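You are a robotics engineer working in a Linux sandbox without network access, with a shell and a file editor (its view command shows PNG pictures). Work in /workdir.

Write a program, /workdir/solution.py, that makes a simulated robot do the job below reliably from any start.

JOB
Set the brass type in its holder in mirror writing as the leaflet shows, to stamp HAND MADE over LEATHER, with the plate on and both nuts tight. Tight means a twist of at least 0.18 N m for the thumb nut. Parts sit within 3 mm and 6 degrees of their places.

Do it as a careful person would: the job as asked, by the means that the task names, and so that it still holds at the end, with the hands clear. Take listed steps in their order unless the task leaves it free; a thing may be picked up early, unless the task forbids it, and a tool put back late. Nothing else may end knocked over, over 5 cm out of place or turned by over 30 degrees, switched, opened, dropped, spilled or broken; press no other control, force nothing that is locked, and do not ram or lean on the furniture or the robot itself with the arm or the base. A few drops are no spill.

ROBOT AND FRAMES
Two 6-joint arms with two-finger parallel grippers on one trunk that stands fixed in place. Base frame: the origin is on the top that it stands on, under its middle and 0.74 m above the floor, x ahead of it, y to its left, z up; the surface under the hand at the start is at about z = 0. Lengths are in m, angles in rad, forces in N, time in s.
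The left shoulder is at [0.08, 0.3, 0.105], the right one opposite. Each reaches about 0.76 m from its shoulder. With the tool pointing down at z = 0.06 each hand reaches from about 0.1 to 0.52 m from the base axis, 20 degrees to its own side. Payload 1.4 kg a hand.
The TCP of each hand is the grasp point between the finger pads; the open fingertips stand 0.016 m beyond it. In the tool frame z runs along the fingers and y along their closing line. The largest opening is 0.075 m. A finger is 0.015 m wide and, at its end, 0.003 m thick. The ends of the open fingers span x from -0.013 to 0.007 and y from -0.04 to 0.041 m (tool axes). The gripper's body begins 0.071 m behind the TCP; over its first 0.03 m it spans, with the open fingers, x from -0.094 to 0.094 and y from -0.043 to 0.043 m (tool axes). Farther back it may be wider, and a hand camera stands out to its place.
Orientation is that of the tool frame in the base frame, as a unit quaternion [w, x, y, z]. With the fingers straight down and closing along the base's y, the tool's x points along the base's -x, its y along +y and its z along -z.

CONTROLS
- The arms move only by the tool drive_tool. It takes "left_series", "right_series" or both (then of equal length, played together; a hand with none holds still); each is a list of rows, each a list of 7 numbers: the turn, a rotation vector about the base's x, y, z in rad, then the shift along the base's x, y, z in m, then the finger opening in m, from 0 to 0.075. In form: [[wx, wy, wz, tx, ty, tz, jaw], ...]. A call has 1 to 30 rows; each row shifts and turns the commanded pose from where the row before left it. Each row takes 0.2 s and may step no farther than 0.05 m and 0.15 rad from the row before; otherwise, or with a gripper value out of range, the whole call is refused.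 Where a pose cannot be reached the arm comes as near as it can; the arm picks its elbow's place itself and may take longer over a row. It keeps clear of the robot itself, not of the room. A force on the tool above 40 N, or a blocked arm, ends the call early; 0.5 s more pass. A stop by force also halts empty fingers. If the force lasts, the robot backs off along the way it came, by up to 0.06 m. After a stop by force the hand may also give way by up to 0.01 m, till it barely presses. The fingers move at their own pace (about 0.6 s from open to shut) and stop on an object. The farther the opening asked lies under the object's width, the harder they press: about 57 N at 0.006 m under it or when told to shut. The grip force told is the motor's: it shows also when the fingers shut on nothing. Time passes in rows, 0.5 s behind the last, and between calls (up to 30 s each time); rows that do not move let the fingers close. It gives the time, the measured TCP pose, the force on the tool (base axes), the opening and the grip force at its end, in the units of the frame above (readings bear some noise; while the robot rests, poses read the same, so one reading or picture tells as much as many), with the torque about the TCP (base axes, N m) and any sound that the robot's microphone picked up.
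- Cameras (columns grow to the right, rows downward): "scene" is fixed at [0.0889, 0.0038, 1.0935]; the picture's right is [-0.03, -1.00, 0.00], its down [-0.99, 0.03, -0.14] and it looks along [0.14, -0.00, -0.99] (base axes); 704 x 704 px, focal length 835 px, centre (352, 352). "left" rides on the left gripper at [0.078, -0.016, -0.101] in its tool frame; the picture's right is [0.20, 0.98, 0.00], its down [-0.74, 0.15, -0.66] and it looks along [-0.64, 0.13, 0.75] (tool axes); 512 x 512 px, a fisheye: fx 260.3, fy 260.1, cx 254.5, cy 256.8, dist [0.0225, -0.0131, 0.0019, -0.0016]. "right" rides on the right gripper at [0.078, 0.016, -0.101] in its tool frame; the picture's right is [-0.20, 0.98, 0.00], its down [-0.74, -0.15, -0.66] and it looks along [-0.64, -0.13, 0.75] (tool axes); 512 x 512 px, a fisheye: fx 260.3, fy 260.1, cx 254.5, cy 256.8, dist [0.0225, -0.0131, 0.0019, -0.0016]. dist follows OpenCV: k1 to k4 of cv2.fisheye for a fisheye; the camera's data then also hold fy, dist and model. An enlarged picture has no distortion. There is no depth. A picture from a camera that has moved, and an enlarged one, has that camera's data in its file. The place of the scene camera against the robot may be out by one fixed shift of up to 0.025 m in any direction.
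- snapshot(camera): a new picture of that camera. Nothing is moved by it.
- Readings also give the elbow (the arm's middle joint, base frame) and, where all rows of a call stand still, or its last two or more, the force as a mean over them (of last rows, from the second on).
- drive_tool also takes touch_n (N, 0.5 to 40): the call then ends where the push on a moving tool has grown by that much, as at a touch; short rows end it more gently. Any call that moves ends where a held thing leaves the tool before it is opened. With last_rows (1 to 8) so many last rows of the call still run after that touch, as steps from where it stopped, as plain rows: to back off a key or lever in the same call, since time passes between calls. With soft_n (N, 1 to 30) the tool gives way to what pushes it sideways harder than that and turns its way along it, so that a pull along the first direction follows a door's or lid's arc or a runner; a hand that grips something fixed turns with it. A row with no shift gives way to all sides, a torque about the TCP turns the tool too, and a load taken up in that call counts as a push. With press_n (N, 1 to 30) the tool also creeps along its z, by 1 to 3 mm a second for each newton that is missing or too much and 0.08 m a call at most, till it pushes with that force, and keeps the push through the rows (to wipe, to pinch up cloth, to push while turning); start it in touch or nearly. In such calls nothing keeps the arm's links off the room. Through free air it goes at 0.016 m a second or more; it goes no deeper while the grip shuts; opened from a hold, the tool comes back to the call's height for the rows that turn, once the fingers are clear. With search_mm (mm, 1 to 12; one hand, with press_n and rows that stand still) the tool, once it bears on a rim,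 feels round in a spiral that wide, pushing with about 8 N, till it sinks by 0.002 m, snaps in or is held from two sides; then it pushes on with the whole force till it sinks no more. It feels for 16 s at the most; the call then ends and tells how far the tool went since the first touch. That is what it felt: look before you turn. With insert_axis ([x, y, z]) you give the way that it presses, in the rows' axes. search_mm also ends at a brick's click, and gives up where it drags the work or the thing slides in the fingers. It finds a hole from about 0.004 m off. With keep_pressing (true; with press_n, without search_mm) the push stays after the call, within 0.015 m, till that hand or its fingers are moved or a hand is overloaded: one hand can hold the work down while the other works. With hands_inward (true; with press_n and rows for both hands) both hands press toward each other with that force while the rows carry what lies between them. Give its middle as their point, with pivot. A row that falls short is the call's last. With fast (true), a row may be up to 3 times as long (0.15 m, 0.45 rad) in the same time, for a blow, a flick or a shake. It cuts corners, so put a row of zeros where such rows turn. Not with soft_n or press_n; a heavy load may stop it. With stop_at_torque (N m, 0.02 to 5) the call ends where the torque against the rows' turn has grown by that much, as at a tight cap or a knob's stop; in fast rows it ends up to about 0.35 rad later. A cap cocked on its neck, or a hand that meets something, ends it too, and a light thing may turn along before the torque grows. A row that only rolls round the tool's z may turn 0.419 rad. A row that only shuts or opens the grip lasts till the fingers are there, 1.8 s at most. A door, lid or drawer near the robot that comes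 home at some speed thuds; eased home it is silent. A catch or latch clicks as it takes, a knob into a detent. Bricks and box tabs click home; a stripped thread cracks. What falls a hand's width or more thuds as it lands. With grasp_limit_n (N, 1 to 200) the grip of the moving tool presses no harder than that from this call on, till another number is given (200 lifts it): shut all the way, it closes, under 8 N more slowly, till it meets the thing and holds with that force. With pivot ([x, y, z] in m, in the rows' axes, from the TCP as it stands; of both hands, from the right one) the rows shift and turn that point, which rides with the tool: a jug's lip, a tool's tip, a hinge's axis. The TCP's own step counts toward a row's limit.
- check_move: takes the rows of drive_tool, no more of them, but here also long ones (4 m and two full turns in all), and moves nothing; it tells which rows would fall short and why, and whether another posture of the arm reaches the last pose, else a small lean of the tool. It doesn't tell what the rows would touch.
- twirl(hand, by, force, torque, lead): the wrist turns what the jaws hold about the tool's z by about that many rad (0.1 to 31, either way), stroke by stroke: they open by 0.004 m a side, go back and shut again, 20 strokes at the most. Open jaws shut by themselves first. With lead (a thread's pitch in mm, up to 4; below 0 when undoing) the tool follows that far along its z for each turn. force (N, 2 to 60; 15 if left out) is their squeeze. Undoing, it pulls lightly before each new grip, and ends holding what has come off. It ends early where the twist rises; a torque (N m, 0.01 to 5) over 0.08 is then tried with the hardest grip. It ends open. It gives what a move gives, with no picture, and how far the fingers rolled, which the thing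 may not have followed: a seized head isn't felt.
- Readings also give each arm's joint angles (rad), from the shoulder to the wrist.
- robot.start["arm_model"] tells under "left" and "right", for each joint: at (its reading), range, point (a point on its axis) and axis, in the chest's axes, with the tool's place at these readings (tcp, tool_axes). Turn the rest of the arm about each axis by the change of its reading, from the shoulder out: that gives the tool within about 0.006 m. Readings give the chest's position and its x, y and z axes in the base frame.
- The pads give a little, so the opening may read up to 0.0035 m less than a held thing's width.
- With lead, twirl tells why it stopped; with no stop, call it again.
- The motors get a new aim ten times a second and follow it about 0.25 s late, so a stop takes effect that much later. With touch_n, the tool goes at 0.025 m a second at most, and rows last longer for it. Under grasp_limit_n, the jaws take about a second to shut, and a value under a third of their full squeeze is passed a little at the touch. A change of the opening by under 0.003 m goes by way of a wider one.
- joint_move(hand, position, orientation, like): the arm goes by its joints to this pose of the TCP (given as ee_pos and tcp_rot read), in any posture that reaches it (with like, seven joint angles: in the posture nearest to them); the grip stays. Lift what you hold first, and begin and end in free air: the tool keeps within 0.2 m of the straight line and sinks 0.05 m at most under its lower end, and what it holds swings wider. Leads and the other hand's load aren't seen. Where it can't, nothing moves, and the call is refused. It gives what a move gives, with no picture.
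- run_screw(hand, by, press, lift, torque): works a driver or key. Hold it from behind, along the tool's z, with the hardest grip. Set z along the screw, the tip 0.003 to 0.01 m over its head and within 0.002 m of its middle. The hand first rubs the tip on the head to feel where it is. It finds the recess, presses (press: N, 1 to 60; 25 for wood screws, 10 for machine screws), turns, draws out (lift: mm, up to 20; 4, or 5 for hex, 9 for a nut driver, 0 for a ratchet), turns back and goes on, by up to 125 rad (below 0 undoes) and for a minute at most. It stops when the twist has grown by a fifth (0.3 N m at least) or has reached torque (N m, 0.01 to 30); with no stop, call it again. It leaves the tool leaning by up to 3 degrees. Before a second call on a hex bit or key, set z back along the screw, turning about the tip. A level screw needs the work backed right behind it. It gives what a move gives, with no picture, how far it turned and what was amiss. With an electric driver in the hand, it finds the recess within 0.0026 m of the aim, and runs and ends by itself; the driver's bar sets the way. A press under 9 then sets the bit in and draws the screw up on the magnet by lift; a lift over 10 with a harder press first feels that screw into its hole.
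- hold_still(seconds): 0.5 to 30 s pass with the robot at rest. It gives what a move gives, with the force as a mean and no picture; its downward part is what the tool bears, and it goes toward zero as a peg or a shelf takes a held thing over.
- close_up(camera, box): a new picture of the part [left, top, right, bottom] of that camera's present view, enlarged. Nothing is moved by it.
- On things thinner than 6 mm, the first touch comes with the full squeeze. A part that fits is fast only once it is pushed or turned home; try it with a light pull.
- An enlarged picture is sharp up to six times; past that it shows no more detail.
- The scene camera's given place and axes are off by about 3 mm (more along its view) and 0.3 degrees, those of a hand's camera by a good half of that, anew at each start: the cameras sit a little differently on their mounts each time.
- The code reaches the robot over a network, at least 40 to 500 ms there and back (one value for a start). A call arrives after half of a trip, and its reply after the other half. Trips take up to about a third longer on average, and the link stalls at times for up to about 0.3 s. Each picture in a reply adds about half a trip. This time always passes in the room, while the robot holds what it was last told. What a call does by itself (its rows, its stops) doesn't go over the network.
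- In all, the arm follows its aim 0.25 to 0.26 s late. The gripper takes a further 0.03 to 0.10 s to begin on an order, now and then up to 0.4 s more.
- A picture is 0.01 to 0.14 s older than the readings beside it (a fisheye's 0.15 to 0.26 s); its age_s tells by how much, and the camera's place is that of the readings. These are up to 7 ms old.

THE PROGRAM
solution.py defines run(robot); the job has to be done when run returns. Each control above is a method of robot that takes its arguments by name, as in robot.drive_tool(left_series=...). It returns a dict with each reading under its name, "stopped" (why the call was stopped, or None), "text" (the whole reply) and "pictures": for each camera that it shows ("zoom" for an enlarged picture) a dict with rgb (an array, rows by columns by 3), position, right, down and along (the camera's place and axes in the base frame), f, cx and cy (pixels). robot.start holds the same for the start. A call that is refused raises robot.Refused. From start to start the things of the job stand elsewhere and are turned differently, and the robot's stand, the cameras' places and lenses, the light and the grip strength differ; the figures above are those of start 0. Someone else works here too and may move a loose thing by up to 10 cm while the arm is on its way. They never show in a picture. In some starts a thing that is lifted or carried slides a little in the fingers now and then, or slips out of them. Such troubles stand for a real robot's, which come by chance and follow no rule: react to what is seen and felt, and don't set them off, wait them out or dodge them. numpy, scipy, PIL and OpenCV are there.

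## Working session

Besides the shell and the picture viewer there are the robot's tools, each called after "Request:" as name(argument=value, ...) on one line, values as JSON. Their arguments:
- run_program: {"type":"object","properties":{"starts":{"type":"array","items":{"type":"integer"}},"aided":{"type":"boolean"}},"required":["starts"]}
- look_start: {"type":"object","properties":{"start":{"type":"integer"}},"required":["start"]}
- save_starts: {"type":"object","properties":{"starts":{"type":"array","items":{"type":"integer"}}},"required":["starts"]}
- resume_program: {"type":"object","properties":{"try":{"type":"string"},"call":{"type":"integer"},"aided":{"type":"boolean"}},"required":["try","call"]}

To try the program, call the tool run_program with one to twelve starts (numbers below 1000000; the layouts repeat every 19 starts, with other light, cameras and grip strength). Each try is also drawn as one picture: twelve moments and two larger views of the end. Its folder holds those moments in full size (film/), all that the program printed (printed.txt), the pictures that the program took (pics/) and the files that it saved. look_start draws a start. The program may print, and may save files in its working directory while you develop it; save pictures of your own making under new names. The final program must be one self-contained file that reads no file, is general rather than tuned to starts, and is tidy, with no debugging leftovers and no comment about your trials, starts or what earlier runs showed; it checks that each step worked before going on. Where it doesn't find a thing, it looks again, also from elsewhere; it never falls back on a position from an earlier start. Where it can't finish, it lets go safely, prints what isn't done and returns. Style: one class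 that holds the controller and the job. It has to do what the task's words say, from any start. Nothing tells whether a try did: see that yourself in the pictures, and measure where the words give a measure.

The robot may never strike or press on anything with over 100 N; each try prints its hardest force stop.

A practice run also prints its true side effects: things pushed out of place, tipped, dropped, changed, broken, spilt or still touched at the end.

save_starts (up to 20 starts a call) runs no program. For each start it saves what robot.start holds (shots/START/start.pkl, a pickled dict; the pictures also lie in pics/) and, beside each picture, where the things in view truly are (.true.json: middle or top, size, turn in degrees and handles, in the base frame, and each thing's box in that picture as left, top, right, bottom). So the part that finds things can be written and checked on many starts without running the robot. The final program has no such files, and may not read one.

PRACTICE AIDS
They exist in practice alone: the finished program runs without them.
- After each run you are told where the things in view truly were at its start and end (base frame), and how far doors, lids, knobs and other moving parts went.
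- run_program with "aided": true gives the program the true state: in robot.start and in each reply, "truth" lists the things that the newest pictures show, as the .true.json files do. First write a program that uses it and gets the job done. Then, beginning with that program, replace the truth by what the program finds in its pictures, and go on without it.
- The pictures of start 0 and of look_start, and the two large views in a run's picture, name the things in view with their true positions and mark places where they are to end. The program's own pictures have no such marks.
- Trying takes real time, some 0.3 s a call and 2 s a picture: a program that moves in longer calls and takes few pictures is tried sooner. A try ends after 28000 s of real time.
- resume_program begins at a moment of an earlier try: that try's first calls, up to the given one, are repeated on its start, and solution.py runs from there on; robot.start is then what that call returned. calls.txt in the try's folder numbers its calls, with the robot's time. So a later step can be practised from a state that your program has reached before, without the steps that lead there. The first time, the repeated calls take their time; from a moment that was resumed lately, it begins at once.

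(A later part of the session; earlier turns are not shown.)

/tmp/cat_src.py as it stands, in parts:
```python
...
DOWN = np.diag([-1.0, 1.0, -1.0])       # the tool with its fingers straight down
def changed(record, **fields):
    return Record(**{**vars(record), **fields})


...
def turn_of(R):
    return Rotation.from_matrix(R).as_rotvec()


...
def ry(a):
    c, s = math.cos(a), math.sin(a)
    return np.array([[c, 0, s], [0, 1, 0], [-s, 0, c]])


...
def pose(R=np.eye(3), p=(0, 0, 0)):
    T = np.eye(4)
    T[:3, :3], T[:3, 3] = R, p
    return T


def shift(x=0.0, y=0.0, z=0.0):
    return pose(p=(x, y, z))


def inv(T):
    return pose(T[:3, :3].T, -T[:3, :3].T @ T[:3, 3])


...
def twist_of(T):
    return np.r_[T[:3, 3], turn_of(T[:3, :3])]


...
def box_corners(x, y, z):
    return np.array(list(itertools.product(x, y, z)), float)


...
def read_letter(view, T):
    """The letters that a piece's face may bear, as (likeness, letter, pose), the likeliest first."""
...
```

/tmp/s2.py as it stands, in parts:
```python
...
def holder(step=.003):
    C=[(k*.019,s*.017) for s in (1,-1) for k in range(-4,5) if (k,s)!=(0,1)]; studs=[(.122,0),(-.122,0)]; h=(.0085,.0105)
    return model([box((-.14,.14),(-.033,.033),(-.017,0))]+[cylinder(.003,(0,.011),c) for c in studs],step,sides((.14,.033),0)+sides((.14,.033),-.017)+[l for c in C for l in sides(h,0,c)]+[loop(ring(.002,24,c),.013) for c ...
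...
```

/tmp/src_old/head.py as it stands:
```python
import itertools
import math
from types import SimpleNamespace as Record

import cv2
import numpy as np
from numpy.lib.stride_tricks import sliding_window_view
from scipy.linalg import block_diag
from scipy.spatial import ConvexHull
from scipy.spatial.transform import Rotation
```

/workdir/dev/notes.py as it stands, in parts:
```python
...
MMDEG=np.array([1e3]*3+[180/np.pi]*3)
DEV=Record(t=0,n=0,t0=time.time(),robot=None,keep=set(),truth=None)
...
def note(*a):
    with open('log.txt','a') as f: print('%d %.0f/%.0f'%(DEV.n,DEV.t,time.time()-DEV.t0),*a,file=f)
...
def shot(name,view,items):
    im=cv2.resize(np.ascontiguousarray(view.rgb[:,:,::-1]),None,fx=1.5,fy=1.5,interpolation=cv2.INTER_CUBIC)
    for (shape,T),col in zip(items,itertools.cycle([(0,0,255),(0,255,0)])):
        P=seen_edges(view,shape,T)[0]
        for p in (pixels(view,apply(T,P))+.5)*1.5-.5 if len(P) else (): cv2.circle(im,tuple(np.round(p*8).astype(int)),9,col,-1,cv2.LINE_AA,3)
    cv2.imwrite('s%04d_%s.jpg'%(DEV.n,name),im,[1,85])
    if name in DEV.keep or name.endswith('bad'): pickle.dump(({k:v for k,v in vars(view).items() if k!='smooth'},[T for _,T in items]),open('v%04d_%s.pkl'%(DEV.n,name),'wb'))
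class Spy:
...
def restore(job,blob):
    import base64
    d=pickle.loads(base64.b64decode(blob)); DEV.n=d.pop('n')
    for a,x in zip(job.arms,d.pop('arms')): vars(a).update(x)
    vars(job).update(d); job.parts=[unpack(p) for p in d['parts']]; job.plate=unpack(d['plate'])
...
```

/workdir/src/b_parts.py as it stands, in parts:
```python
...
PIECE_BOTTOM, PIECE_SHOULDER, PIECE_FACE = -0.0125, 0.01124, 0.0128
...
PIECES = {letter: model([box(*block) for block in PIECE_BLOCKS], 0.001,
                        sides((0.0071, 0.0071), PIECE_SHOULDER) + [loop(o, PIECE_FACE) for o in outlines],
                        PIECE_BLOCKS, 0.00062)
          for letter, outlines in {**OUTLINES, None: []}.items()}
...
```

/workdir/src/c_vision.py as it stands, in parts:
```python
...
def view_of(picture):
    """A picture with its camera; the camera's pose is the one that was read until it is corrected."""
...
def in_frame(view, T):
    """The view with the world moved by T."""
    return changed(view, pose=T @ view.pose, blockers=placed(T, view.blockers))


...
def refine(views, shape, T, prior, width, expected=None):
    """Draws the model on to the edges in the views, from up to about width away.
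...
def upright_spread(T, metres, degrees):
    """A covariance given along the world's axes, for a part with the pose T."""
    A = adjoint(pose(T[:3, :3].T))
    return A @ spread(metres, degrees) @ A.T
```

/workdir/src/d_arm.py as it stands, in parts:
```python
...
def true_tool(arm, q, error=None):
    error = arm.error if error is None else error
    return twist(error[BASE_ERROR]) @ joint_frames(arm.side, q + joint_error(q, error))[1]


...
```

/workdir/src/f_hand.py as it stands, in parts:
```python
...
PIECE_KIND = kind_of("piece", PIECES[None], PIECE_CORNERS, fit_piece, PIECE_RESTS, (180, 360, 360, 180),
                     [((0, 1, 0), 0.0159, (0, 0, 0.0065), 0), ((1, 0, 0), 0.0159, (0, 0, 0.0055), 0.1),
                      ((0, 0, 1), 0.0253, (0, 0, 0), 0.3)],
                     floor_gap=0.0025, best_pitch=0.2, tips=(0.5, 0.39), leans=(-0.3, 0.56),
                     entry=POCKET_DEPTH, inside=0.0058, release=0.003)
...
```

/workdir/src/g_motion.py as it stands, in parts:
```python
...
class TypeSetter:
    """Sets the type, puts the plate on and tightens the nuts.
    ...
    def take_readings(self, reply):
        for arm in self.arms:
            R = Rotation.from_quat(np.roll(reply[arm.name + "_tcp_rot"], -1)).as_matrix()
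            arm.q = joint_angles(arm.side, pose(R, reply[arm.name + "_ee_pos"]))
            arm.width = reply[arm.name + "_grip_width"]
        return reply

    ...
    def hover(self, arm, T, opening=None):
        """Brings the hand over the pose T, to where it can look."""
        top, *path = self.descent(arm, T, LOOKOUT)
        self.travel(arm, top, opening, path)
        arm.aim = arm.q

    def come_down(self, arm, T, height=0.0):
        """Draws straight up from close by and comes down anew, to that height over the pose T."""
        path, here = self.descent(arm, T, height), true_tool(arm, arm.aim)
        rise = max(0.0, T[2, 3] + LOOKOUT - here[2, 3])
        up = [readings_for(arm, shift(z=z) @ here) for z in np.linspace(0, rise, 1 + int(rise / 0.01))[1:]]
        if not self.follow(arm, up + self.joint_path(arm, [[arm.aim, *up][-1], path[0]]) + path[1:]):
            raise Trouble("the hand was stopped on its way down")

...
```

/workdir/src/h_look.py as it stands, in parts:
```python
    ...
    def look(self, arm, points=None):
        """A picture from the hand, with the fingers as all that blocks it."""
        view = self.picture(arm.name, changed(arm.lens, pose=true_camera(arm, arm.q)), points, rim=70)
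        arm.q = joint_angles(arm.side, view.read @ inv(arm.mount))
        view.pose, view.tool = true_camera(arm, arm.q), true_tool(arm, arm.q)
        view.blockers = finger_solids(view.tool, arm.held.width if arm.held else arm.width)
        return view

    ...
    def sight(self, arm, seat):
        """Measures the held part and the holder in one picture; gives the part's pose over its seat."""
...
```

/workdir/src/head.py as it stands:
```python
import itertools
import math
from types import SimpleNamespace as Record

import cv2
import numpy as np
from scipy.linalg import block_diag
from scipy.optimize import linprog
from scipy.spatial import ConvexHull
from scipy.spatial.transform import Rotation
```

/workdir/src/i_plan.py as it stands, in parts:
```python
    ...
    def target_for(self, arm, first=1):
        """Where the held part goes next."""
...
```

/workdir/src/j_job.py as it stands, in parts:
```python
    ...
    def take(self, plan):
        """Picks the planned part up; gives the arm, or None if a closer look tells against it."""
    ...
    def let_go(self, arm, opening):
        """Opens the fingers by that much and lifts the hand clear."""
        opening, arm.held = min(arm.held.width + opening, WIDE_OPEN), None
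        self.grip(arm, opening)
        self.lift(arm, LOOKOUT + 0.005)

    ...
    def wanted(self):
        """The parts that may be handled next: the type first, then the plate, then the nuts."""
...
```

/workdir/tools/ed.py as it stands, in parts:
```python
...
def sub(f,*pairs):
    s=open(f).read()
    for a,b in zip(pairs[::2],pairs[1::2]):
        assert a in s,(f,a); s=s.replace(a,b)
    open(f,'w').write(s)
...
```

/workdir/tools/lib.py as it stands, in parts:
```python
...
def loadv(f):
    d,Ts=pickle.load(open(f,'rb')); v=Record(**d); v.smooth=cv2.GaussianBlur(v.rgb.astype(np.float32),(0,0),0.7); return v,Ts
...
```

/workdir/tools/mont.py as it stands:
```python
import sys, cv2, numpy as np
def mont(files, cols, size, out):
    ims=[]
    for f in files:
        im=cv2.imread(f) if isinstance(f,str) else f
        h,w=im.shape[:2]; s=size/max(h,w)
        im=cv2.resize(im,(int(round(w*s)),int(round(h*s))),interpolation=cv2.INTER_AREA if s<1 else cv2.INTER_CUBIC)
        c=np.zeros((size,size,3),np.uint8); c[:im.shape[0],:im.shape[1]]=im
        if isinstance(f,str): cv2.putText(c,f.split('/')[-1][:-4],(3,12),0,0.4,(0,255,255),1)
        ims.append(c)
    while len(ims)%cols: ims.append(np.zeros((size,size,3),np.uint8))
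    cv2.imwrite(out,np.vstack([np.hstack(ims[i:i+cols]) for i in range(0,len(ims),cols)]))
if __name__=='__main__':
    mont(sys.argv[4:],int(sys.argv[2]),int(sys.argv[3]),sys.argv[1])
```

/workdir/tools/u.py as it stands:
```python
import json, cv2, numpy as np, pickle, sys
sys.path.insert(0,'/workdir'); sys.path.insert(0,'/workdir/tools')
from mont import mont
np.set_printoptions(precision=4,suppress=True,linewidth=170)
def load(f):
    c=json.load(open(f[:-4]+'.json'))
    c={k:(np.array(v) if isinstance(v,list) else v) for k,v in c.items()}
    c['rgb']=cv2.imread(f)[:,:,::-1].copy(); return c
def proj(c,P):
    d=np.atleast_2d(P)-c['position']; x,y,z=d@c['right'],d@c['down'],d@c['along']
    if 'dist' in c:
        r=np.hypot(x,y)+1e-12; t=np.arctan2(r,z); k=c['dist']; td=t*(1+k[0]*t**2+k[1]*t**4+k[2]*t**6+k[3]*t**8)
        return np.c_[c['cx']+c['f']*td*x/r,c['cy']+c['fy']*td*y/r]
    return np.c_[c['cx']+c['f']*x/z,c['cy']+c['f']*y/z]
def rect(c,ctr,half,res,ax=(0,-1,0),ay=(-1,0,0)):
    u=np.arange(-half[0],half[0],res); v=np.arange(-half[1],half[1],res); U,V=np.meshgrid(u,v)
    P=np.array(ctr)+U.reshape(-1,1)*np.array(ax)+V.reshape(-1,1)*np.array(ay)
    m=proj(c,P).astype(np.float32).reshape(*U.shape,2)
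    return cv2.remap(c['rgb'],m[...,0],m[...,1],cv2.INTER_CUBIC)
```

```bash
cd /workdir && cat src/j_job.py dev/notes.py dev/few.py tools/build.sh tools/ed.py tools/lib.py tools/state.sh
```

```text
    # ------------------------------------------------------------ handling

    def take(self, plan):
        """Picks the planned part up; gives the arm, or None if a closer look tells against it."""
        part = plan.part
        for _ in range(4):
            arm = plan.arm
            self.park(but=arm)
            note("take", part.letter or part.kind.name, arm.name, "moves", plan.moves, "cost %.2f" % plan.cost, part.pose[:3, 3].round(3), "tool", tool_note(part.pose @ plan.grip.approach))
            self.hover(arm, part.pose @ plan.grip.approach, plan.grip.opening)
            above = self.relocate(arm, part)
            if not self.seats(part) or (plan := self.plan([part])) is None:
                return None
            T = shift(z=above) @ part.pose @ plan.grip.approach
            way = twist_of(inv(true_tool(arm, arm.q)) @ shift(z=LOOKOUT) @ T)
            if plan.arm is arm and np.linalg.norm(way[:3]) < 0.02 and np.linalg.norm(way[3:]) < 0.3:
                break
        else:
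            raise Trouble(f"no grip on a {part.kind.name} is settled on")
        arm.aim, arm.jaw = arm.q, plan.grip.opening
        self.come_down(arm, T)
        off = apart(true_tool(arm, arm.q), T)
        note("down off", (twist_of(inv(T) @ true_tool(arm, arm.q)) * MMDEG).round(1))
        if off > 0.004:
            raise Trouble(f"the fingers did not get round a {part.kind.name}")
        self.grip(arm, 0.0)
        note("width %.1f of %.1f" % (arm.width * 1000, plan.grip.width * 1000))
        if not -0.005 < arm.width - plan.grip.width < 0.0045:
            self.grip(arm, plan.grip.opening)
            raise Trouble(f"the grip missed a {part.kind.name}")
        arm.held = Record(part=part, pose=inv(plan.grip.pose), width=plan.grip.width, share=0.0)
        self.lift(arm, HOVER)
        self.inspect(arm)
        return arm

    def let_go(self, arm, opening):
        """Opens the fingers by that much and lifts the hand clear."""
        opening, arm.held = min(arm.held.width + opening, WIDE_OPEN), None
        self.grip(arm, opening)
        self.lift(arm, LOOKOUT + 0.005)

    def put_down(self, arm, target):
        """Stands the held part on the table and finds it again there."""
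        part, T = arm.held.part, target.pose @ inv(arm.held.pose)
        note("stage", target.stage.rest, target.pose[:3, 3].round(3), "tip %.0f" % np.degrees(angle(target.pose[:3, 2], target.stage.pose[:3, 2])), tool_note(T))
        self.hover(arm, T)
        self.inspect(arm)
        T = target.pose @ inv(arm.held.pose)
        self.come_down(arm, T, 0.004)
        if apart(true_tool(arm, arm.q), T) > 0.009:
            raise Trouble("something is in the way where a part was to stand")
        self.move(arm, shift(z=-0.002) @ T, step=0.003)
        note("set down at", (twist_of(inv(T) @ true_tool(arm, arm.q)) * MMDEG).round(1))
        part.pose = target.stage.pose
        self.let_go(arm, GAP)
        self.relocate(arm, part)

    def insert(self, arm, seat):
        """Lowers the held part into its seat, steering by the hand's camera; gives its pose over the seat."""
        kind = arm.held.part.kind
        feet = kind.corners[kind.corners[:, 2] < kind.corners[:, 2].min() + 1e-4]

        def seated():
            return self.holder @ seat @ inv(arm.held.pose)

        self.hover(arm, seated())
        self.sight(arm, seat)
        arm.aim, pushes = arm.q, 0
        for attempt in range(14):
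            aside = np.r_[np.zeros((2, 2)), ring(0.0008, 6)[[0, 3, 1, 4, 2, 5]]][pushes % 8]
            self.come_down(arm, self.holder @ shift(*aside) @ inv(self.holder) @ seated(), kind.entry + 0.0025)
            over = self.sight(arm, seat)
            miss = abs(apply(seat @ over, feet) - apply(seat, feet) - (*aside, 0))[:, :2].max()
            note("over", (twist_of(over) * MMDEG).round(2), "miss %.2f" % (miss * 1000))
            arm.aim = arm.q
            if miss > 0.0006 + 0.0001 * attempt:
                continue
            self.move(arm, shift(*self.holder[:3, 2] * (kind.release - over[2, 3])) @ true_tool(arm, arm.aim), step=0.003)
            over, pushes = self.sight(arm, seat), pushes + 1
            note("pushed", (twist_of(over) * MMDEG).round(2))
            if over[2, 3] < kind.inside and abs(over[:2, 3]).max() < 0.002:
                return over
        raise Trouble(f"a {kind.name} does not go into its seat")

    def set_piece(self, arm, target):
        part = arm.held.part
        self.insert(arm, target.seat)
        self.let_go(arm, 0.008)
        self.parts = [other for other in self.parts if other is not part]
        self.filled.add(target.place)
        if not self.is_seated(arm, target.place):
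            self.filled.remove(target.place)
            raise Trouble("a piece is not home in its pocket")

    def is_seated(self, arm, pocket):
        """Whether the hand's camera shows the right piece home in this pocket."""
        seat = PIECE_SEATS[pocket]
        view = self.look(arm, apply(self.holder @ seat, at_height(ring(0.045), 0)))
        self.fit_holder(view)
        T = self.holder @ seat
        others = [s for other in self.filled - {pocket} for s in placed(PIECE_SEATS[other], PIECES[None].solids)]
        view.blockers += placed(self.holder, others + HOLDER.solids)
        fit = refine([view], PIECES[POCKETS[pocket]], T, spread((0.001, 0.001, 0.003), 2), 0.001)
        off = twist_of(inv(T) @ fit.pose)
        likeness, letter, _ = read_letter(view, fit.pose)[0]
        note("seated", POCKETS[pocket], "share %.2f" % fit.share, (off * MMDEG).round(2), letter, "%.2f" % likeness)
        shot("seated", view, [(PIECES[POCKETS[pocket]], fit.pose)])
        return fit.share > 0.55 and np.linalg.norm(off[:3]) < 0.002 and np.linalg.norm(off[3:]) < 0.08

    def set_plate(self, arm, target):
        self.insert(arm, target.seat)
        self.let_go(arm, 0.012)
        self.plate_on = True

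    def set_nut(self, arm, target):
        part = arm.held.part
        self.insert(arm, target.seat)
        for _ in range(4):
            reply = self.take_readings(self.robot.twirl(hand=arm.name, by=20.0, force=15, torque=0.3, lead=1.0))
            note("twirl", reply["text"][:1500], (twist_of(inv(self.holder @ NUT_SEATS[target.place]) @ true_tool(arm, arm.q)) * MMDEG).round(1))
            shot("twirl", self.look(arm, apply(self.holder @ target.seat, at_height(ring(0.03), 0))), [])
            arm.aim, arm.jaw = arm.q, arm.width
        self.let_go(arm, GAP)
        self.parts = [other for other in self.parts if other is not part]
        self.nuts_on[target.place] = True

    # ------------------------------------------------------------ the job

    def wanted(self):
        """The parts that may be handled next: the type first, then the plate, then the nuts."""
        if len(self.filled) < len(POCKETS):
            pieces = [part for part in self.parts if part.kind is PIECE_KIND and self.seats(part)]
            read = [part for part in pieces if part.letter]
            return read if len(read) >= len(POCKETS) - len(self.filled) else pieces
        if not self.plate_on:
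            return [self.plate] if self.plate else []
        return [part for part in self.parts if part.kind is NUT_KIND]

    def undone(self):
        """What is still to do, in words."""
        empty = [letter for pocket, letter in POCKETS.items() if pocket not in self.filled]
        loose = len(STUDS) - sum(self.nuts_on.values())
        return [f"set the type {' '.join(empty)}"] * bool(empty) + ["put the plate on"] * (not self.plate_on) \
            + [f"tighten {loose} of the nuts"] * bool(loose)

    def step(self):
        """Moves one part: into its seat, or to where it can be gripped for that."""
        if (plan := self.plan(self.wanted())) is None:
            raise Trouble("no part that is needed is found within reach")
        if (arm := self.take(plan)) is None:
            return
        part = arm.held.part
        unread = part.kind is PIECE_KIND and part.letter is None
        if (target := self.target_for(arm, 1 + unread)) is None:
            raise Trouble(f"there is no place for a {part.kind.name} as it is held")
        if target.seat is None:
            self.put_down(arm, target)
        else:
            note("seat", target.place, tool_note(self.holder @ target.seat @ inv(arm.held.pose)))
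            {"piece": self.set_piece, "plate": self.set_plate, "nut": self.set_nut}[part.kind.name](arm, target)
            self.unrest = 0.0

    def recover(self):
        """Brings the hands up and empty after a step has failed."""
        for arm in self.arms:
            if arm.parked:
                continue
            arm.aim = arm.q
            if true_tool(arm, arm.q)[2, 3] < 0.07:
                self.move(arm, shift(z=0.035) @ true_tool(arm, arm.q))
            if arm.held and (target := self.target_for(arm, 2)):
                self.put_down(arm, target)

    def run(self):
        self.swing_aside()
        surveyed, failures = False, 0
        for _ in range(150):
            try:
                if not surveyed:
                    self.recover()
                    self.survey()
                    surveyed = True
                if not self.undone():
                    break
                self.step()
            except Trouble as trouble:
                note("TROUBLE", trouble)
                surveyed, failures, self.unrest = False, failures + 1, self.unrest + 0.3
                if failures > MOST_FAILURES:
                    break
        self.park()
        print("Not done: " + "; ".join(self.undone()) if self.undone() else "The type is set and clamped.")


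def run(robot):
    TypeSetter(robot).run()


# ---- dev only
import time, os, pickle, traceback
MMDEG=np.array([1e3]*3+[180/np.pi]*3)
DEV=Record(t=0,n=0,t0=time.time(),robot=None,keep=set(),truth=None)
np.set_printoptions(suppress=True,linewidth=200)
def note(*a):
    with open('log.txt','a') as f: print('%d %.0f/%.0f'%(DEV.n,DEV.t,time.time()-DEV.t0),*a,file=f)
def tool_note(T): return 'pitch %.0f side %.0f head %.0f'%(np.degrees(math.atan2(-T[2,0],-T[2,2])),np.degrees(math.asin(T[2,1])),np.degrees(math.atan2(T[1,0],T[0,0])))
def shot(name,view,items):
    im=cv2.resize(np.ascontiguousarray(view.rgb[:,:,::-1]),None,fx=1.5,fy=1.5,interpolation=cv2.INTER_CUBIC)
    for (shape,T),col in zip(items,itertools.cycle([(0,0,255),(0,255,0)])):
        P=seen_edges(view,shape,T)[0]
        for p in (pixels(view,apply(T,P))+.5)*1.5-.5 if len(P) else (): cv2.circle(im,tuple(np.round(p*8).astype(int)),9,col,-1,cv2.LINE_AA,3)
    cv2.imwrite('s%04d_%s.jpg'%(DEV.n,name),im,[1,85])
    if name in DEV.keep or name.endswith('bad'): pickle.dump(({k:v for k,v in vars(view).items() if k!='smooth'},[T for _,T in items]),open('v%04d_%s.pkl'%(DEV.n,name),'wb'))
class Spy:
    def __init__(s,r): s.r=r; s.start=r.start; s.Refused=r.Refused
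    def __getattr__(s,k):
        def f(**kw):
            r=getattr(s.r,k)(**kw); DEV.n+=1; DEV.t=r.get('time_s',DEV.t); DEV.last=r
            return r
        return f
def run(robot):
    job=TypeSetter(Spy(robot))
    try: main(job)
    except Exception: note(traceback.format_exc()); print('CRASH',traceback.format_exc()[-600:])
def main(job): job.run()
KINDS={k.name:k for k in (PIECE_KIND,NUT_KIND,PLATE_KIND)}
def pack(p): return p and {**{k:v for k,v in vars(p).items() if k!='view'},'kind':p.kind.name}
def unpack(d): return d and Record(**{**d,'kind':KINDS[d['kind']]})
def dump(job):
    d={k:v for k,v in vars(job).items() if k not in('robot','arms','parts','plate','random')}
    d.update(parts=[pack(p) for p in job.parts],plate=pack(job.plate),arms=[{k:v for k,v in vars(a).items() if k not in('lens','held')} for a in job.arms],n=DEV.n)
    pickle.dump(d,open('state%04d.pkl'%DEV.n,'wb'))
def restore(job,blob):
    import base64
    d=pickle.loads(base64.b64decode(blob)); DEV.n=d.pop('n')
    for a,x in zip(job.arms,d.pop('arms')): vars(a).update(x)
    vars(job).update(d); job.parts=[unpack(p) for p in d['parts']]; job.plate=unpack(d['plate'])
_step=TypeSetter.step
def step(self): dump(self); _step(self)
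TypeSetter.step=step
DEV.keep={'sight','seated','held','rel'}
def main(job):
    job.swing_aside(); job.survey()
    for _ in range(6): job.step()
#!/bin/sh
# build.sh [dev files...]: dev build;  build.sh final: the clean program
cd /workdir
if [ "$1" = final ]; then cat src/head.py src/[a-z]_*.py | grep -vE '^\s*(note|shot)\(' > solution.py
else cat src/head.py src/[a-z]_*.py dev/notes.py "$@" > solution.py; fi
python3 -c "import ast;ast.parse(open('/workdir/solution.py').read())" && wc -l solution.py
import os; os.chdir('/workdir')
def sub(f,*pairs):
    s=open(f).read()
    for a,b in zip(pairs[::2],pairs[1::2]):
        assert a in s,(f,a); s=s.replace(a,b)
    open(f,'w').write(s)
def between(f,a,b,new):
    s=open(f).read(); i=s.index(a); j=s.index(b,i) if b else len(s); open(f,'w').write(s[:i]+new+s[j:])
import os; os.environ['OMP_NUM_THREADS']='1'; os.environ['OPENBLAS_NUM_THREADS']='1'
import glob, sys, pickle, json, time
sys.path.insert(0,'/workdir/tools')
from mont import mont
from u import load
_src=''.join(open(_f).read() for _f in ['/workdir/src/head.py']+sorted(glob.glob('/workdir/src/[a-z]_*.py')))
_f='/tmp/cat_src.py'; open(_f,'w').write(_src); exec(compile(_src,_f,'exec'))
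def quatR(q): return Rotation.from_quat([q[1],q[2],q[3],q[0]]).as_matrix()
def draw(view,shape,T,size=400,pad=1.3,im=None,col=(0,255,0)):
    P,_,_=seen_edges(view,shape,T); P=P if len(P) else shape.points; uv=pixels(view,apply(T,P)); ok=in_view(view,uv)
    if ok.any(): uv=uv[ok]
    c=(uv.min(0)+uv.max(0))/2; h=max((uv.max(0)-uv.min(0)).max()/2*pad,10); s=size/(2*h)
    M=np.array([[s,0,size/2-s*c[0]],[0,s,size/2-s*c[1]]]); im=cv2.warpAffine(np.ascontiguousarray(view.rgb[:,:,::-1]),M,(size,size),flags=cv2.INTER_CUBIC)
    im=(255*(im/255.)**0.75).astype(np.uint8)
    for p in uv@M[:,:2].T+M[:,2]: cv2.circle(im,tuple(np.round(p*8).astype(int)),7,(0,0,255),-1,cv2.LINE_AA,3)
    return im
def label(im,t): cv2.putText(im,str(t),(3,im.shape[0]-6),0,.45,(0,255,255),1); return im
def closed(o,z): return at_height(np.r_[o,o[:1]],z)

np.set_printoptions(precision=4,suppress=True,linewidth=170)
def scenes(): return dict(sorted({int(f.split('start')[1].split('/')[0]):f for f in glob.glob('/workdir/runs/00[78]_start*/log.pkl')}.items()))
MMDEG=np.array([1e3]*3+[180/np.pi]*3); VERB=[0]
def note(*a):
    if VERB[0]: print(*a,flush=True)
def shot(*a): pass
def tool_note(T): return 'pitch %.0f side %.0f head %.0f'%(np.degrees(math.atan2(-T[2,0],-T[2,2])),np.degrees(math.asin(T[2,1])),np.degrees(math.atan2(T[1,0],T[0,0])))
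def loadv(f):
    d,Ts=pickle.load(open(f,'rb')); v=Record(**d); v.smooth=cv2.GaussianBlur(v.rgb.astype(np.float32),(0,0),0.7); return v,Ts
def crop(v,p,half,size,items=(),gamma=.55):
    """camera-fixed crop round world point p; half in m"""
    c=pixels(v,np.array([p]))[0]; s=size/(2*half/pixel_size(v,p)); M=np.array([[s,0,size/2-s*c[0]],[0,s,size/2-s*c[1]]])
    im=cv2.warpAffine(np.ascontiguousarray(v.rgb[:,:,::-1]),M,(size,size),flags=cv2.INTER_CUBIC); im=(255*(im/255.)**gamma).astype(np.uint8)
    for (shape,T),col in zip(items,[(0,0,255),(0,255,0)]*9):
        P,_,ex=seen_edges(v,shape,T)
        for q,e in zip(pixels(v,apply(T,P))@M[:,:2].T+M[:,2],ex): cv2.circle(im,tuple(np.round(q*8).astype(int)),8,col if e==1 else (255,255,0),-1,cv2.LINE_AA,3)
    return im
#!/bin/sh
# state.sh runs/X/stateNNNN.pkl -> dev/state.py (BLOB)
echo "BLOB='$(base64 -w0 $1)'" > /workdir/dev/state.py
```

View /workdir/start0/pics/000_scene.png

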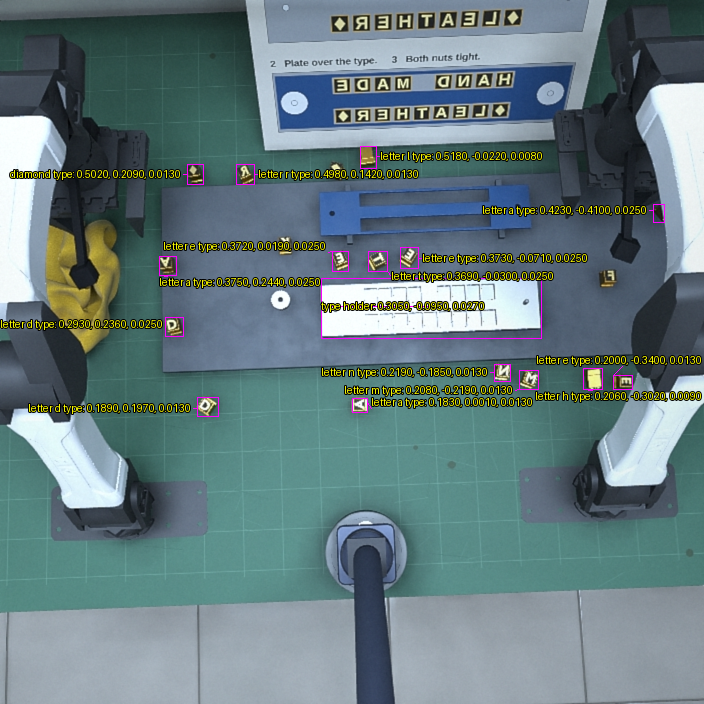

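```bash
cd /workdir && grep -v " cal \| travel " runs/011_start4/log.txt | cut -c1-170 | head -70; ls runs/011_start4/*.jpg | tr '\n' ' ' | cut -c1-1500
```

```text
12 5/28 holder [0.97, 0.97, 0.97, 0.34, 0.32, 0.3, 0.3, 0.33]
12 5/28 holder votes -4.84 of 7
12 5/32 plate 0.97
12 5/47 survey 0 [('E', [0.172, -0.309, 0.013]), ('N', [0.216, -0.122, 0.013]), ('E', [0.238, -0.084, 0.025]), ('M', [0.295, 0.184, 0.025]), ('D', [0.238, 0.189, 0.025]),
25 72/121 calibrated [1 1 1 1 1 1 1 1 1 1 1 1] [  -2.    5.    7.   16.    1. -102.   20.    2.    3.    0.   -9.   -1.    1.   -9.   -1.   -0.    0.   -0.    1.   -1.   
25 72/121 holder votes 3.26 of 6
39 127/189 calibrated [1 1 1 1 1 1 1 1 1 1 1 1] [ 14.   2.  -7.  -9. -54.  23.  25. -24. -11. -11.  -3.  -2.  -1.  -1.   0.  -0.   1.   4.  -1.   1.   1.]
39 127/189 holder votes 4.71 of 6
39 127/189 take A right moves 1 cost 0.46 [ 0.38  -0.338  0.025] tool pitch 14 side -0 head -111
41 133/195 relocate A A score 1.07 [-2.1 -2.6  2.7 -0.6 -0.1 -0.5]
42 135/197 down off [1.1 0.  0.3 0.1 0.1 0.3]
43 137/199 width 15.0 of 15.9
45 138/203 held share 0.89 n 236 [-1.29 -1.27  1.73  0.03 -0.07  0.18] y 1.29
45 138/203 held letter A A 0.83
45 138/203 seat (0.056999999999999995, 0.017) pitch 14 side 0 head 180
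47 142/209 same 0.87 of 0.89 [-0.02  0.04  0.04 -0.09 -0.02  0.01]
47 142/209 holder share 0.85 282 [-0.4   0.41  0.6   0.53  0.25  0.28]
49 144/214 same 0.88 of 0.89 [-0.01 -0.01 -0.01 -0.06 -0.    0.01]
49 144/214 holder share 0.92 225 [-0.04  0.14 -0.23 -0.08 -0.06 -0.06]
49 144/214 over [ 1.16 -0.78 11.02 -0.3   0.05  0.03] miss 1.16
51 146/219 same 0.90 of 0.89 [-0.01  0.    0.01 -0.08 -0.01  0.01]
51 146/219 holder share 0.93 225 [ 0.2   0.23 -0.25 -0.06 -0.31 -0.28]
51 146/219 over [-0.88 -0.81 10.94  0.24  0.45  0.3 ] miss 1.03
53 149/224 same 0.91 of 0.89 [-0.01 -0.01 -0.01 -0.07  0.    0.01]
53 149/224 holder share 0.86 227 [-0.07 -0.53  0.38  0.07  0.23  0.14]
53 149/224 over [-0.38  1.85 10.51  0.05 -0.43 -0.23] miss 1.89
55 152/229 same 0.90 of 0.89 [-0.01 -0.02 -0.01 -0.06  0.01 -0.  ]
55 152/229 holder share 0.87 229 [-0.7  -0.15 -0.35 -0.03  0.07  0.21]
55 152/229 over [-0.03 -0.47 10.8  -0.05 -0.15 -0.26] miss 0.52
57 153/234 same 0.91 of 0.89 [-0.01 -0.    0.01 -0.08  0.   -0.01]
57 153/234 holder share 0.84 240 [ 0.49  0.21  0.02  0.05  0.02 -0.11]
57 153/234 pushed [-0.09 -0.11 10.47  0.   -0.12 -0.23]
59 156/240 same 0.90 of 0.89 [-0.01 -0.02 -0.01 -0.06  0.01 -0.01]
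59 156/240 holder share 0.87 223 [-0.05 -0.05  0.12 -0.02 -0.1  -0.05]
59 156/240 over [ 0.59  0.2  10.56  0.22  0.33 -0.01] miss 0.52
61 158/246 same 0.90 of 0.89 [-0.01  0.    0.01 -0.08 -0.   -0.02]
61 158/246 holder share 0.89 224 [-0.13 -0.2  -0.19  0.    0.06  0.08]
61 158/246 pushed [ 0.53  0.45 10.43  0.29  0.3  -0.07]
63 160/251 same 0.91 of 0.89 [-0.03 -0.    0.01 -0.08 -0.01 -0.01]
63 160/251 holder share 0.92 230 [ 0.29  0.56  0.18  0.03 -0.02 -0.07]
63 160/251 over [ 0.27  0.02 10.85 -0.16 -0.01  0.23] miss 0.57
65 162/256 same 0.91 of 0.89 [-0.03  0.    0.01 -0.09 -0.01 -0.02]
65 162/256 holder share 0.90 230 [-0.02  0.06 -0.4  -0.08 -0.06 -0.04]
65 162/256 pushed [ 0.26  0.13 10.76  0.3   0.25  0.27]
67 165/262 same 0.91 of 0.89 [-0.02 -0.    0.01 -0.09  0.   -0.02]
67 165/262 holder share 0.89 237 [ 0.19 -0.03  0.36  0.    0.03  0.02]
67 165/262 over [-0.09  0.   10.72  0.03 -0.19 -0.23] miss 0.79
69 166/267 same 0.89 of 0.89 [-0.02 -0.    0.01 -0.09  0.   -0.03]
69 166/267 holder share 0.88 236 [-0.07 -0.27  0.06  0.03  0.13  0.09]
69 166/267 pushed [-0.12  0.38 10.47  0.04 -0.31 -0.29]
71 169/273 same 0.91 of 0.89 [-0.03  0.02  0.03 -0.11 -0.02 -0.03]
71 169/273 holder share 0.89 224 [-0.57 -0.47  0.22  0.05 -0.02  0.06]
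71 169/273 over [ 0.12  1.03 10.45 -0.09  0.36 -0.14] miss 0.38
73 171/278 same 0.91 of 0.89 [-0.01 -0.    0.   -0.05 -0.   -0.02]
73 171/279 holder share 0.88 225 [ 0.15  0.11 -0.44 -0.04 -0.08 -0.09]
73 171/279 pushed [-0.06  1.22 10.54  0.01  0.46 -0.06]
75 173/284 same 0.89 of 0.89 [-0.03  0.02  0.03 -0.1  -0.03 -0.04]
75 173/285 holder share 0.93 224 [ 0.02  0.59  0.04 -0.01 -0.28 -0.16]
75 173/285 over [-0.6  -0.83 10.73 -0.01 -0.05  0.3 ] miss 0.24
77 175/290 same 0.91 of 0.89 [-0.03  0.02  0.03 -0.09 -0.02 -0.04]
77 175/290 holder share 0.91 225 [ 0.27  0.01 -0.49 -0.07 -0.11 -0.13]
77 175/290 pushed [-0.64 -0.7  10.66  0.2   0.16  0.37]
79 178/296 same 0.90 of 0.89 [-0.03  0.02  0.02 -0.08 -0.01 -0.03]
79 178/296 holder share 0.89 237 [ 0.18 -0.01  0.43  0.    0.29  0.22]
79 178/296 over [ 0.09  0.66 10.68 -0.12 -0.11 -0.37] miss 0.58
81 179/301 same 0.91 of 0.89 [-0.04  0.03  0.03 -0.11 -0.02 -0.03]
81 179/302 holder share 0.88 232 [-0.58 -0.51 -0.02  0.03  0.12  0.18]
81 179/302 pushed [ 0.12  0.79 10.46  0.35  0.03 -0.48]
83 182/308 same 0.89 of 0.89 [-0.02  0.    0.01 -0.06 -0.02 -0.03]
83 182/308 holder share 0.92 230 [ 0.6   0.81 -0.34 -0.04 -0.31 -0.37]
runs/011_start4/s0015_cal.jpg runs/011_start4/s0017_cal.jpg runs/011_start4/s0019_cal.jpg runs/011_start4/s0021_cal.jpg runs/011_start4/s0023_cal.jpg runs/011_start4/s0025_cal.jpg runs/011_start4/s0028_cal.jpg runs/011_start4/s0031_cal.jpg runs/011_start4/s0033_cal.jpg runs/011_start4/s0035_cal.jpg runs/011_start4/s0037_cal.jpg runs/011_start4/s0039_cal.jpg runs/011_start4/s0041_rel.jpg runs/011_start4/s0045_held.jpg runs/011_start4/s0047_sight.jpg runs/011_start4/s0049_sight.jpg runs/011_start4/s0051_sight.jpg runs/011_start4/s0053_sight.jpg runs/011_start4/s0055_sight.jpg runs/011_start4/s0057_sight.jpg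 runs/011_start4/s0059_sight.jpg runs/011_start4/s0061_sight.jpg runs/011_start4/s0063_sight.jpg runs/011_start4/s0065_sight.jpg runs/011_start4/s0067_sight.jpg runs/011_start4/s0069_sight.jpg runs/011_start4/s0071_sight.jpg runs/011_start4/s0073_sight.jpg runs/011_start4/s0075_sight.jpg runs/011_start4/s0077_sight.jpg runs/011_start4/s0079_sight.jpg runs/011_start4/s0081_sight.jpg runs/011_start4/s0083_sight.jpg runs/011_start4/s0085_sight.jpg runs/011_start4/s0087_sight.jpg runs/011_start4/s0089_sight.jpg runs/011_start4/s0091_sight.jpg runs/011_start4/s0093_sight.jpg runs/011_start4/s0095_sight.jpg 
```

```bash
cd /workdir && python3 tools/mont.py /tmp/m.png 2 700 runs/011_start4/s0041_rel.jpg runs/011_start4/s0045_held.jpg runs/011_start4/s0047_sight.jpg runs/011_start4/s0057_sight.jpg
```

```text
(no output)
```

View /tmp/m.png

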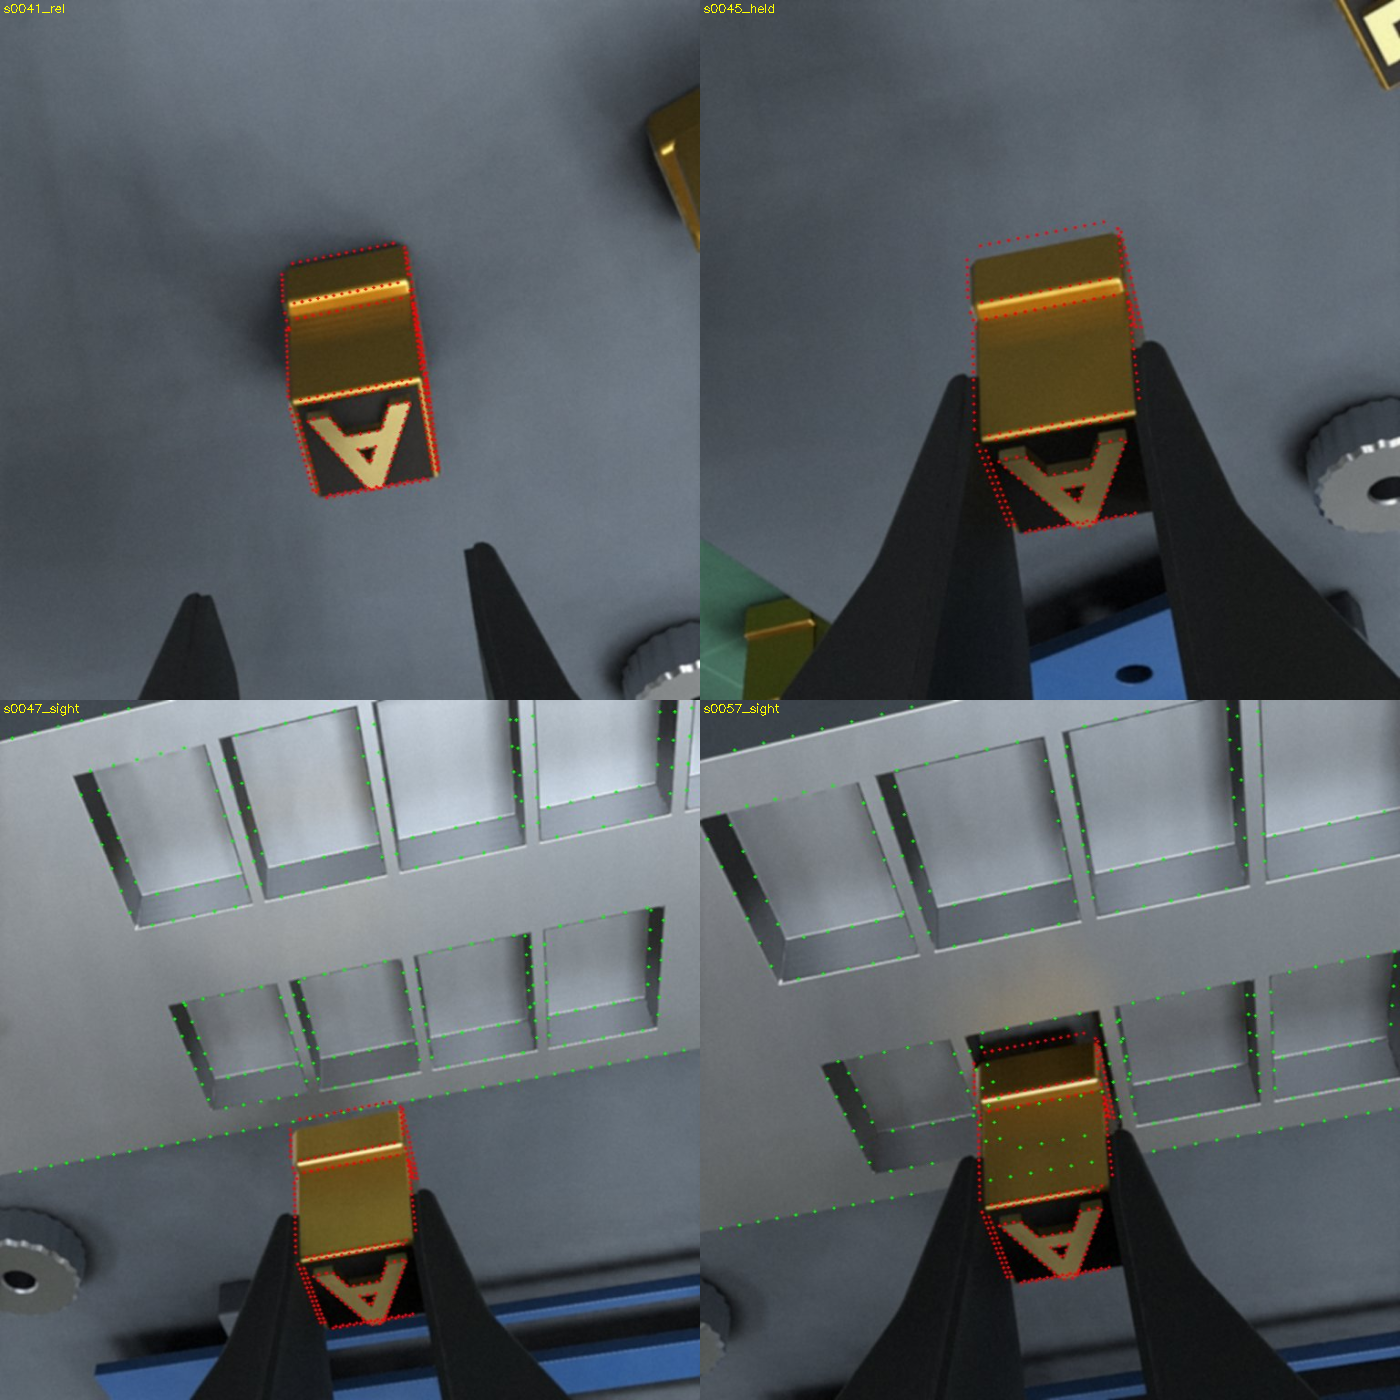

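```bash
cd /workdir && cat > /tmp/h1.py <<'E'
exec(open('/workdir/tools/lib.py').read())
for f,L in [(f,None) for f in sorted(glob.glob('runs/011_start*/v*_held.pkl'))]:
    v,Ts=loadv(f); T0=Ts[0]
    L=read_letter(v,T0)[0][1]
    up=pose(DOWN); near=in_frame(v,up@inv(v.tool)); T=up@inv(v.tool)@T0
    print(f,L,'piece in tool',(T[:3,3]*1e3).round(1),'z axis',T[:3,2].round(2))
    res=[]
    top=T@shift(z=PIECE_FACE); t=time.time()
    for a in np.arange(-24,25,4):
        P=shift(*top[:3,3]); B=P@pose(ry(np.radians(a)))@inv(P)@T
        fit=refine([near],PIECES[L],B,upright_spread(B,(0.003,0.002,0.003),(1,4,1)),0.0008)
        d=fit.pose@inv(T)
        res.append((a,round(fit.share,3),np.degrees(turn_of(d[:3,:3]))[1].round(1),((fit.pose-T)[:3,3]*1e3).round(1)))
    for r in sorted(res,key=lambda r:-r[1])[:5]: print('   ',*r)
    print(time.time()-t)
E
python3 /tmp/h1.py; ls runs/011_start*/state*
```

```text
runs/011_start0/v0046_held.pkl T piece in tool [ -0.6   0.3 -20.7] z axis [0.35 0.   0.94]
    0 0.888 0.0 [-0. -0.  0.]
    4 0.884 0.0 [ 0. -0. -0.]
    -4 0.881 -0.0 [-0. -0.  0.]
    8 0.88 0.0 [ 0. -0. -0.]
    -8 0.873 -2.0 [-0.5  0.2  0.8]
0.2680230140686035
runs/011_start0/v0073_held.pkl E piece in tool [ -0.7   0.5 -19.9] z axis [0.32 0.   0.95]
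    4 0.821 1.6 [ 0.3 -0.1 -0.4]
    12 0.817 6.6 [-3.6  0.5  3.6]
    -8 0.813 -0.0 [ 0. -0. -0.]
    8 0.813 6.5 [-3.5  0.5  3.4]
    -4 0.809 -0.0 [ 0. -0. -0.]
0.271282434463501
runs/011_start0/v0098_held.pkl T piece in tool [ -7.6   0.7 -20.9] z axis [0.82 0.   0.58]
    0 0.863 -0.4 [ 0.2  0.2 -0.3]
    -4 0.858 -0.4 [ 0.3  0.1 -0.4]
    4 0.855 2.5 [-1.3  0.6  1.9]
    -8 0.775 -6.3 [ 0.7 -0.1  0.4]
    24 0.772 23.7 [-2.7  0.7  5.2]
0.24066638946533203
runs/011_start4/v0045_held.pkl A piece in tool [ -2.2   1.3 -14.8] z axis [0.25 0.   0.97]
    4 0.894 0.0 [-0.  0.  0.]
    0 0.89 0.0 [-0.  0.  0.]
    -8 0.886 -2.3 [ 2.8 -0.4 -3.2]
    -4 0.881 -2.2 [ 2.8 -0.4 -3.2]
    12 0.682 5.1 [-2.   0.2  0.9]
0.2591402530670166
runs/011_start0/state0040.pkl
runs/011_start0/state0067.pkl
runs/011_start0/state0092.pkl
runs/011_start4/state0039.pkl
```

```bash
cd /workdir && sh tools/state.sh runs/011_start0/state0040.pkl && cat > dev/srch.py <<'E'
DEV.keep={'sight','seated','held','rel','pre','shut'}
def main(job):
    restore(job,BLOB); job.take_readings(job.robot.start)
    og=TypeSetter.grip
    def grip(self,arm,opening):
        P=true_tool(arm,arm.q)[:3,3]+true_tool(arm,arm.q)[:3,2]*0.018+box_corners(*[(-0.02, 0.02)] * 3)
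        if opening==0: shot('pre',self.look(arm,P),[])
        og(self,arm,opening)
        if opening==0: shot('shut',self.look(arm,P),[])
    TypeSetter.grip=grip
    plan=job.plan(job.wanted()); arm=job.take(plan); target=job.target_for(arm); seat=target.seat
    kind=PIECE_KIND
    seated=lambda: job.holder @ seat @ inv(arm.held.pose)
    job.hover(arm,seated()); job.sight(arm,seat)
    for aside in [(0,0),(.002,0),(0,.002),(-.002,-.002),(.003,-.002),(0,-.0035),(-.003,.001),(0,.004)]:
        arm.aim=arm.q
        job.come_down(arm,job.holder @ shift(*aside) @ inv(job.holder) @ seated(), kind.entry + 0.002)
        over=job.sight(arm,seat); note('EXP over',aside,(twist_of(over)*MMDEG).round(2))
        t=DEV.t
        r=job.take_readings(job.robot.drive_tool(**{arm.name+'_series':[[0,0,0,0,0,0,0]]*2},press_n=8,search_mm=5,insert_axis=(-job.holder[:3,2]).tolist()))
        note('EXP text',r['stopped'],r['text'][:400].replace('\n',' | '),r[arm.name+'_contact_force'])
        over=job.sight(arm,seat); note('EXP after %.1fs'%(DEV.t-t),(twist_of(over)*MMDEG).round(2))
    job.let_go(arm,0.008)
E
sh tools/build.sh dev/state.py dev/srch.py; sed -n 38,42p runs/011_start0/calls.txt | cut -c1-200
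```

```text
1815 solution.py
38 120.6 s snapshot
39 125.6 s drive_tool
40 125.9 s snapshot
41 132.3 s drive_tool
42 132.6 s close_up
```

Request:
resume_program(try="011_start0", call=40, aided=true)

```text
start 0: the program crashed; ended at 126 s after 0 calls; force stops 0; side effects: none; picture: runs/012_start0/film.png
truly, at the start (base frame, m): type holder middle [0.305, -0.095, 0.027], turned -90.0 degrees; letter h type middle [0.206, -0.302, 0.009], turned -84.0 degrees; letter a type middle [0.423, -0.41, 0.025], turned 125.0 degrees; letter n type middle [0.219, -0.185, 0.013], turned -98.0 degrees; letter d type middle [0.189, 0.197, 0.013], turned 55.0 degrees; letter m type middle [0.208, -0.219, 0.013], turned -113.0 degrees; letter a type middle [0.375, 0.244, 0.025], turned 95.0 degrees; letter d type middle [0.293, 0.236, 0.025], turned 101.0 degrees; letter e type middle [0.372, 0.019, 0.025], turned -70.0 degrees; diamond type middle [0.502, 0.209, 0.013], turned 98.0 degrees; letter l type middle [0.518, -0.022, 0.008], turned -137.0 degrees; letter e type middle [0.2, -0.34, 0.013], turned -3.0 degrees; letter a type middle [0.183, 0.001, 0.013], turned -1.0 degrees; letter t type middle [0.369, -0.03, 0.025], turned -155.0 degrees; letter e type middle [0.373, -0.071, 0.025], turned -125.0 degrees; letter r type middle [0.498, 0.142, 0.013], turned -67.0 degrees
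truly, at the end (base frame, m): type holder middle [0.305, -0.095, 0.027], turned -90.0 degrees; letter h type middle [0.206, -0.302, 0.009], turned -84.0 degrees; letter a type middle [0.423, -0.41, 0.025], turned 125.0 degrees; letter n type middle [0.219, -0.185, 0.013], turned -98.0 degrees; letter d type middle [0.189, 0.197, 0.013], turned 55.0 degrees; letter m type middle [0.208, -0.219, 0.013], turned -113.0 degrees; letter a type middle [0.375, 0.244, 0.025], turned 95.0 degrees; letter d type middle [0.293, 0.236, 0.025], turned 101.0 degrees; letter e type middle [0.372, 0.019, 0.025], turned -70.0 degrees; diamond type middle [0.502, 0.209, 0.013], turned 98.0 degrees; letter l type middle [0.518, -0.022, 0.008], turned -137.0 degrees; letter e type middle [0.2, -0.34, 0.013], turned -3.0 degrees; letter a type middle [0.183, 0.001, 0.013], turned -1.0 degrees; letter t type middle [0.369, -0.03, 0.025], turned -155.0 degrees; letter h type middle [0.513, -0.407, 0.008], turned -61.0 degrees; letter e type middle [0.373, -0.071, 0.025], turned -125.0 degrees
Traceback (most recent call last):
  File "solution.py", line 1773, in run
    job=TypeSetter(Spy(robot))
  File "solution.py", line 961, in __init__
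    lens=view_of(robot.start["pictures"][name])) for name, side in SIDE.items()]
                 ~~~~~~~~~~~~~~~~~~~~~~~^^^^^^
KeyError: 'left'
```

```bash
cd /workdir && cat > tools/state.py <<'E'
exec(open('/workdir/tools/lib.py').read())
import base64
f=sys.argv[1]; d=pickle.load(open(f,'rb'))
if 'lens' not in d['arms'][0]:
    st=pickle.load(open('/workdir/shots/%s/start.pkl'%f.split('start')[1].split('/')[0],'rb'))
    for a in d['arms']: a['lens']=changed(view_of(st['pictures'][a['name']]),rgb=None,smooth=None)
open('/workdir/dev/state.py','w').write("BLOB=%r\n"%base64.b64encode(pickle.dumps(d)).decode())
E
rm tools/state.sh; python3 - <<'E'
exec(open('/workdir/tools/ed.py').read())
sub('dev/notes.py',"    job=TypeSetter(Spy(robot))\n","""    if 'BLOB' in globals():
        job=TypeSetter.__new__(TypeSetter); job.robot=Spy(robot); job.arms=[Record(held=None),Record(held=None)]; job.random=np.random.default_rng(0); restore(job,BLOB)
    else: job=TypeSetter(Spy(robot))
""","arms=[{k:v for k,v in vars(a).items() if k not in('lens','held')} for a in job.arms]","arms=[{**vars(a),'held':None,'lens':changed(a.lens,rgb=None,smooth=None)} for a in job.arms]")
sub('dev/srch.py',"    restore(job,BLOB); job.take_readings(job.robot.start)\n","")
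E
python3 tools/state.py runs/011_start0/state0040.pkl; sh tools/build.sh dev/state.py dev/srch.py
```

```text
1816 solution.py
```

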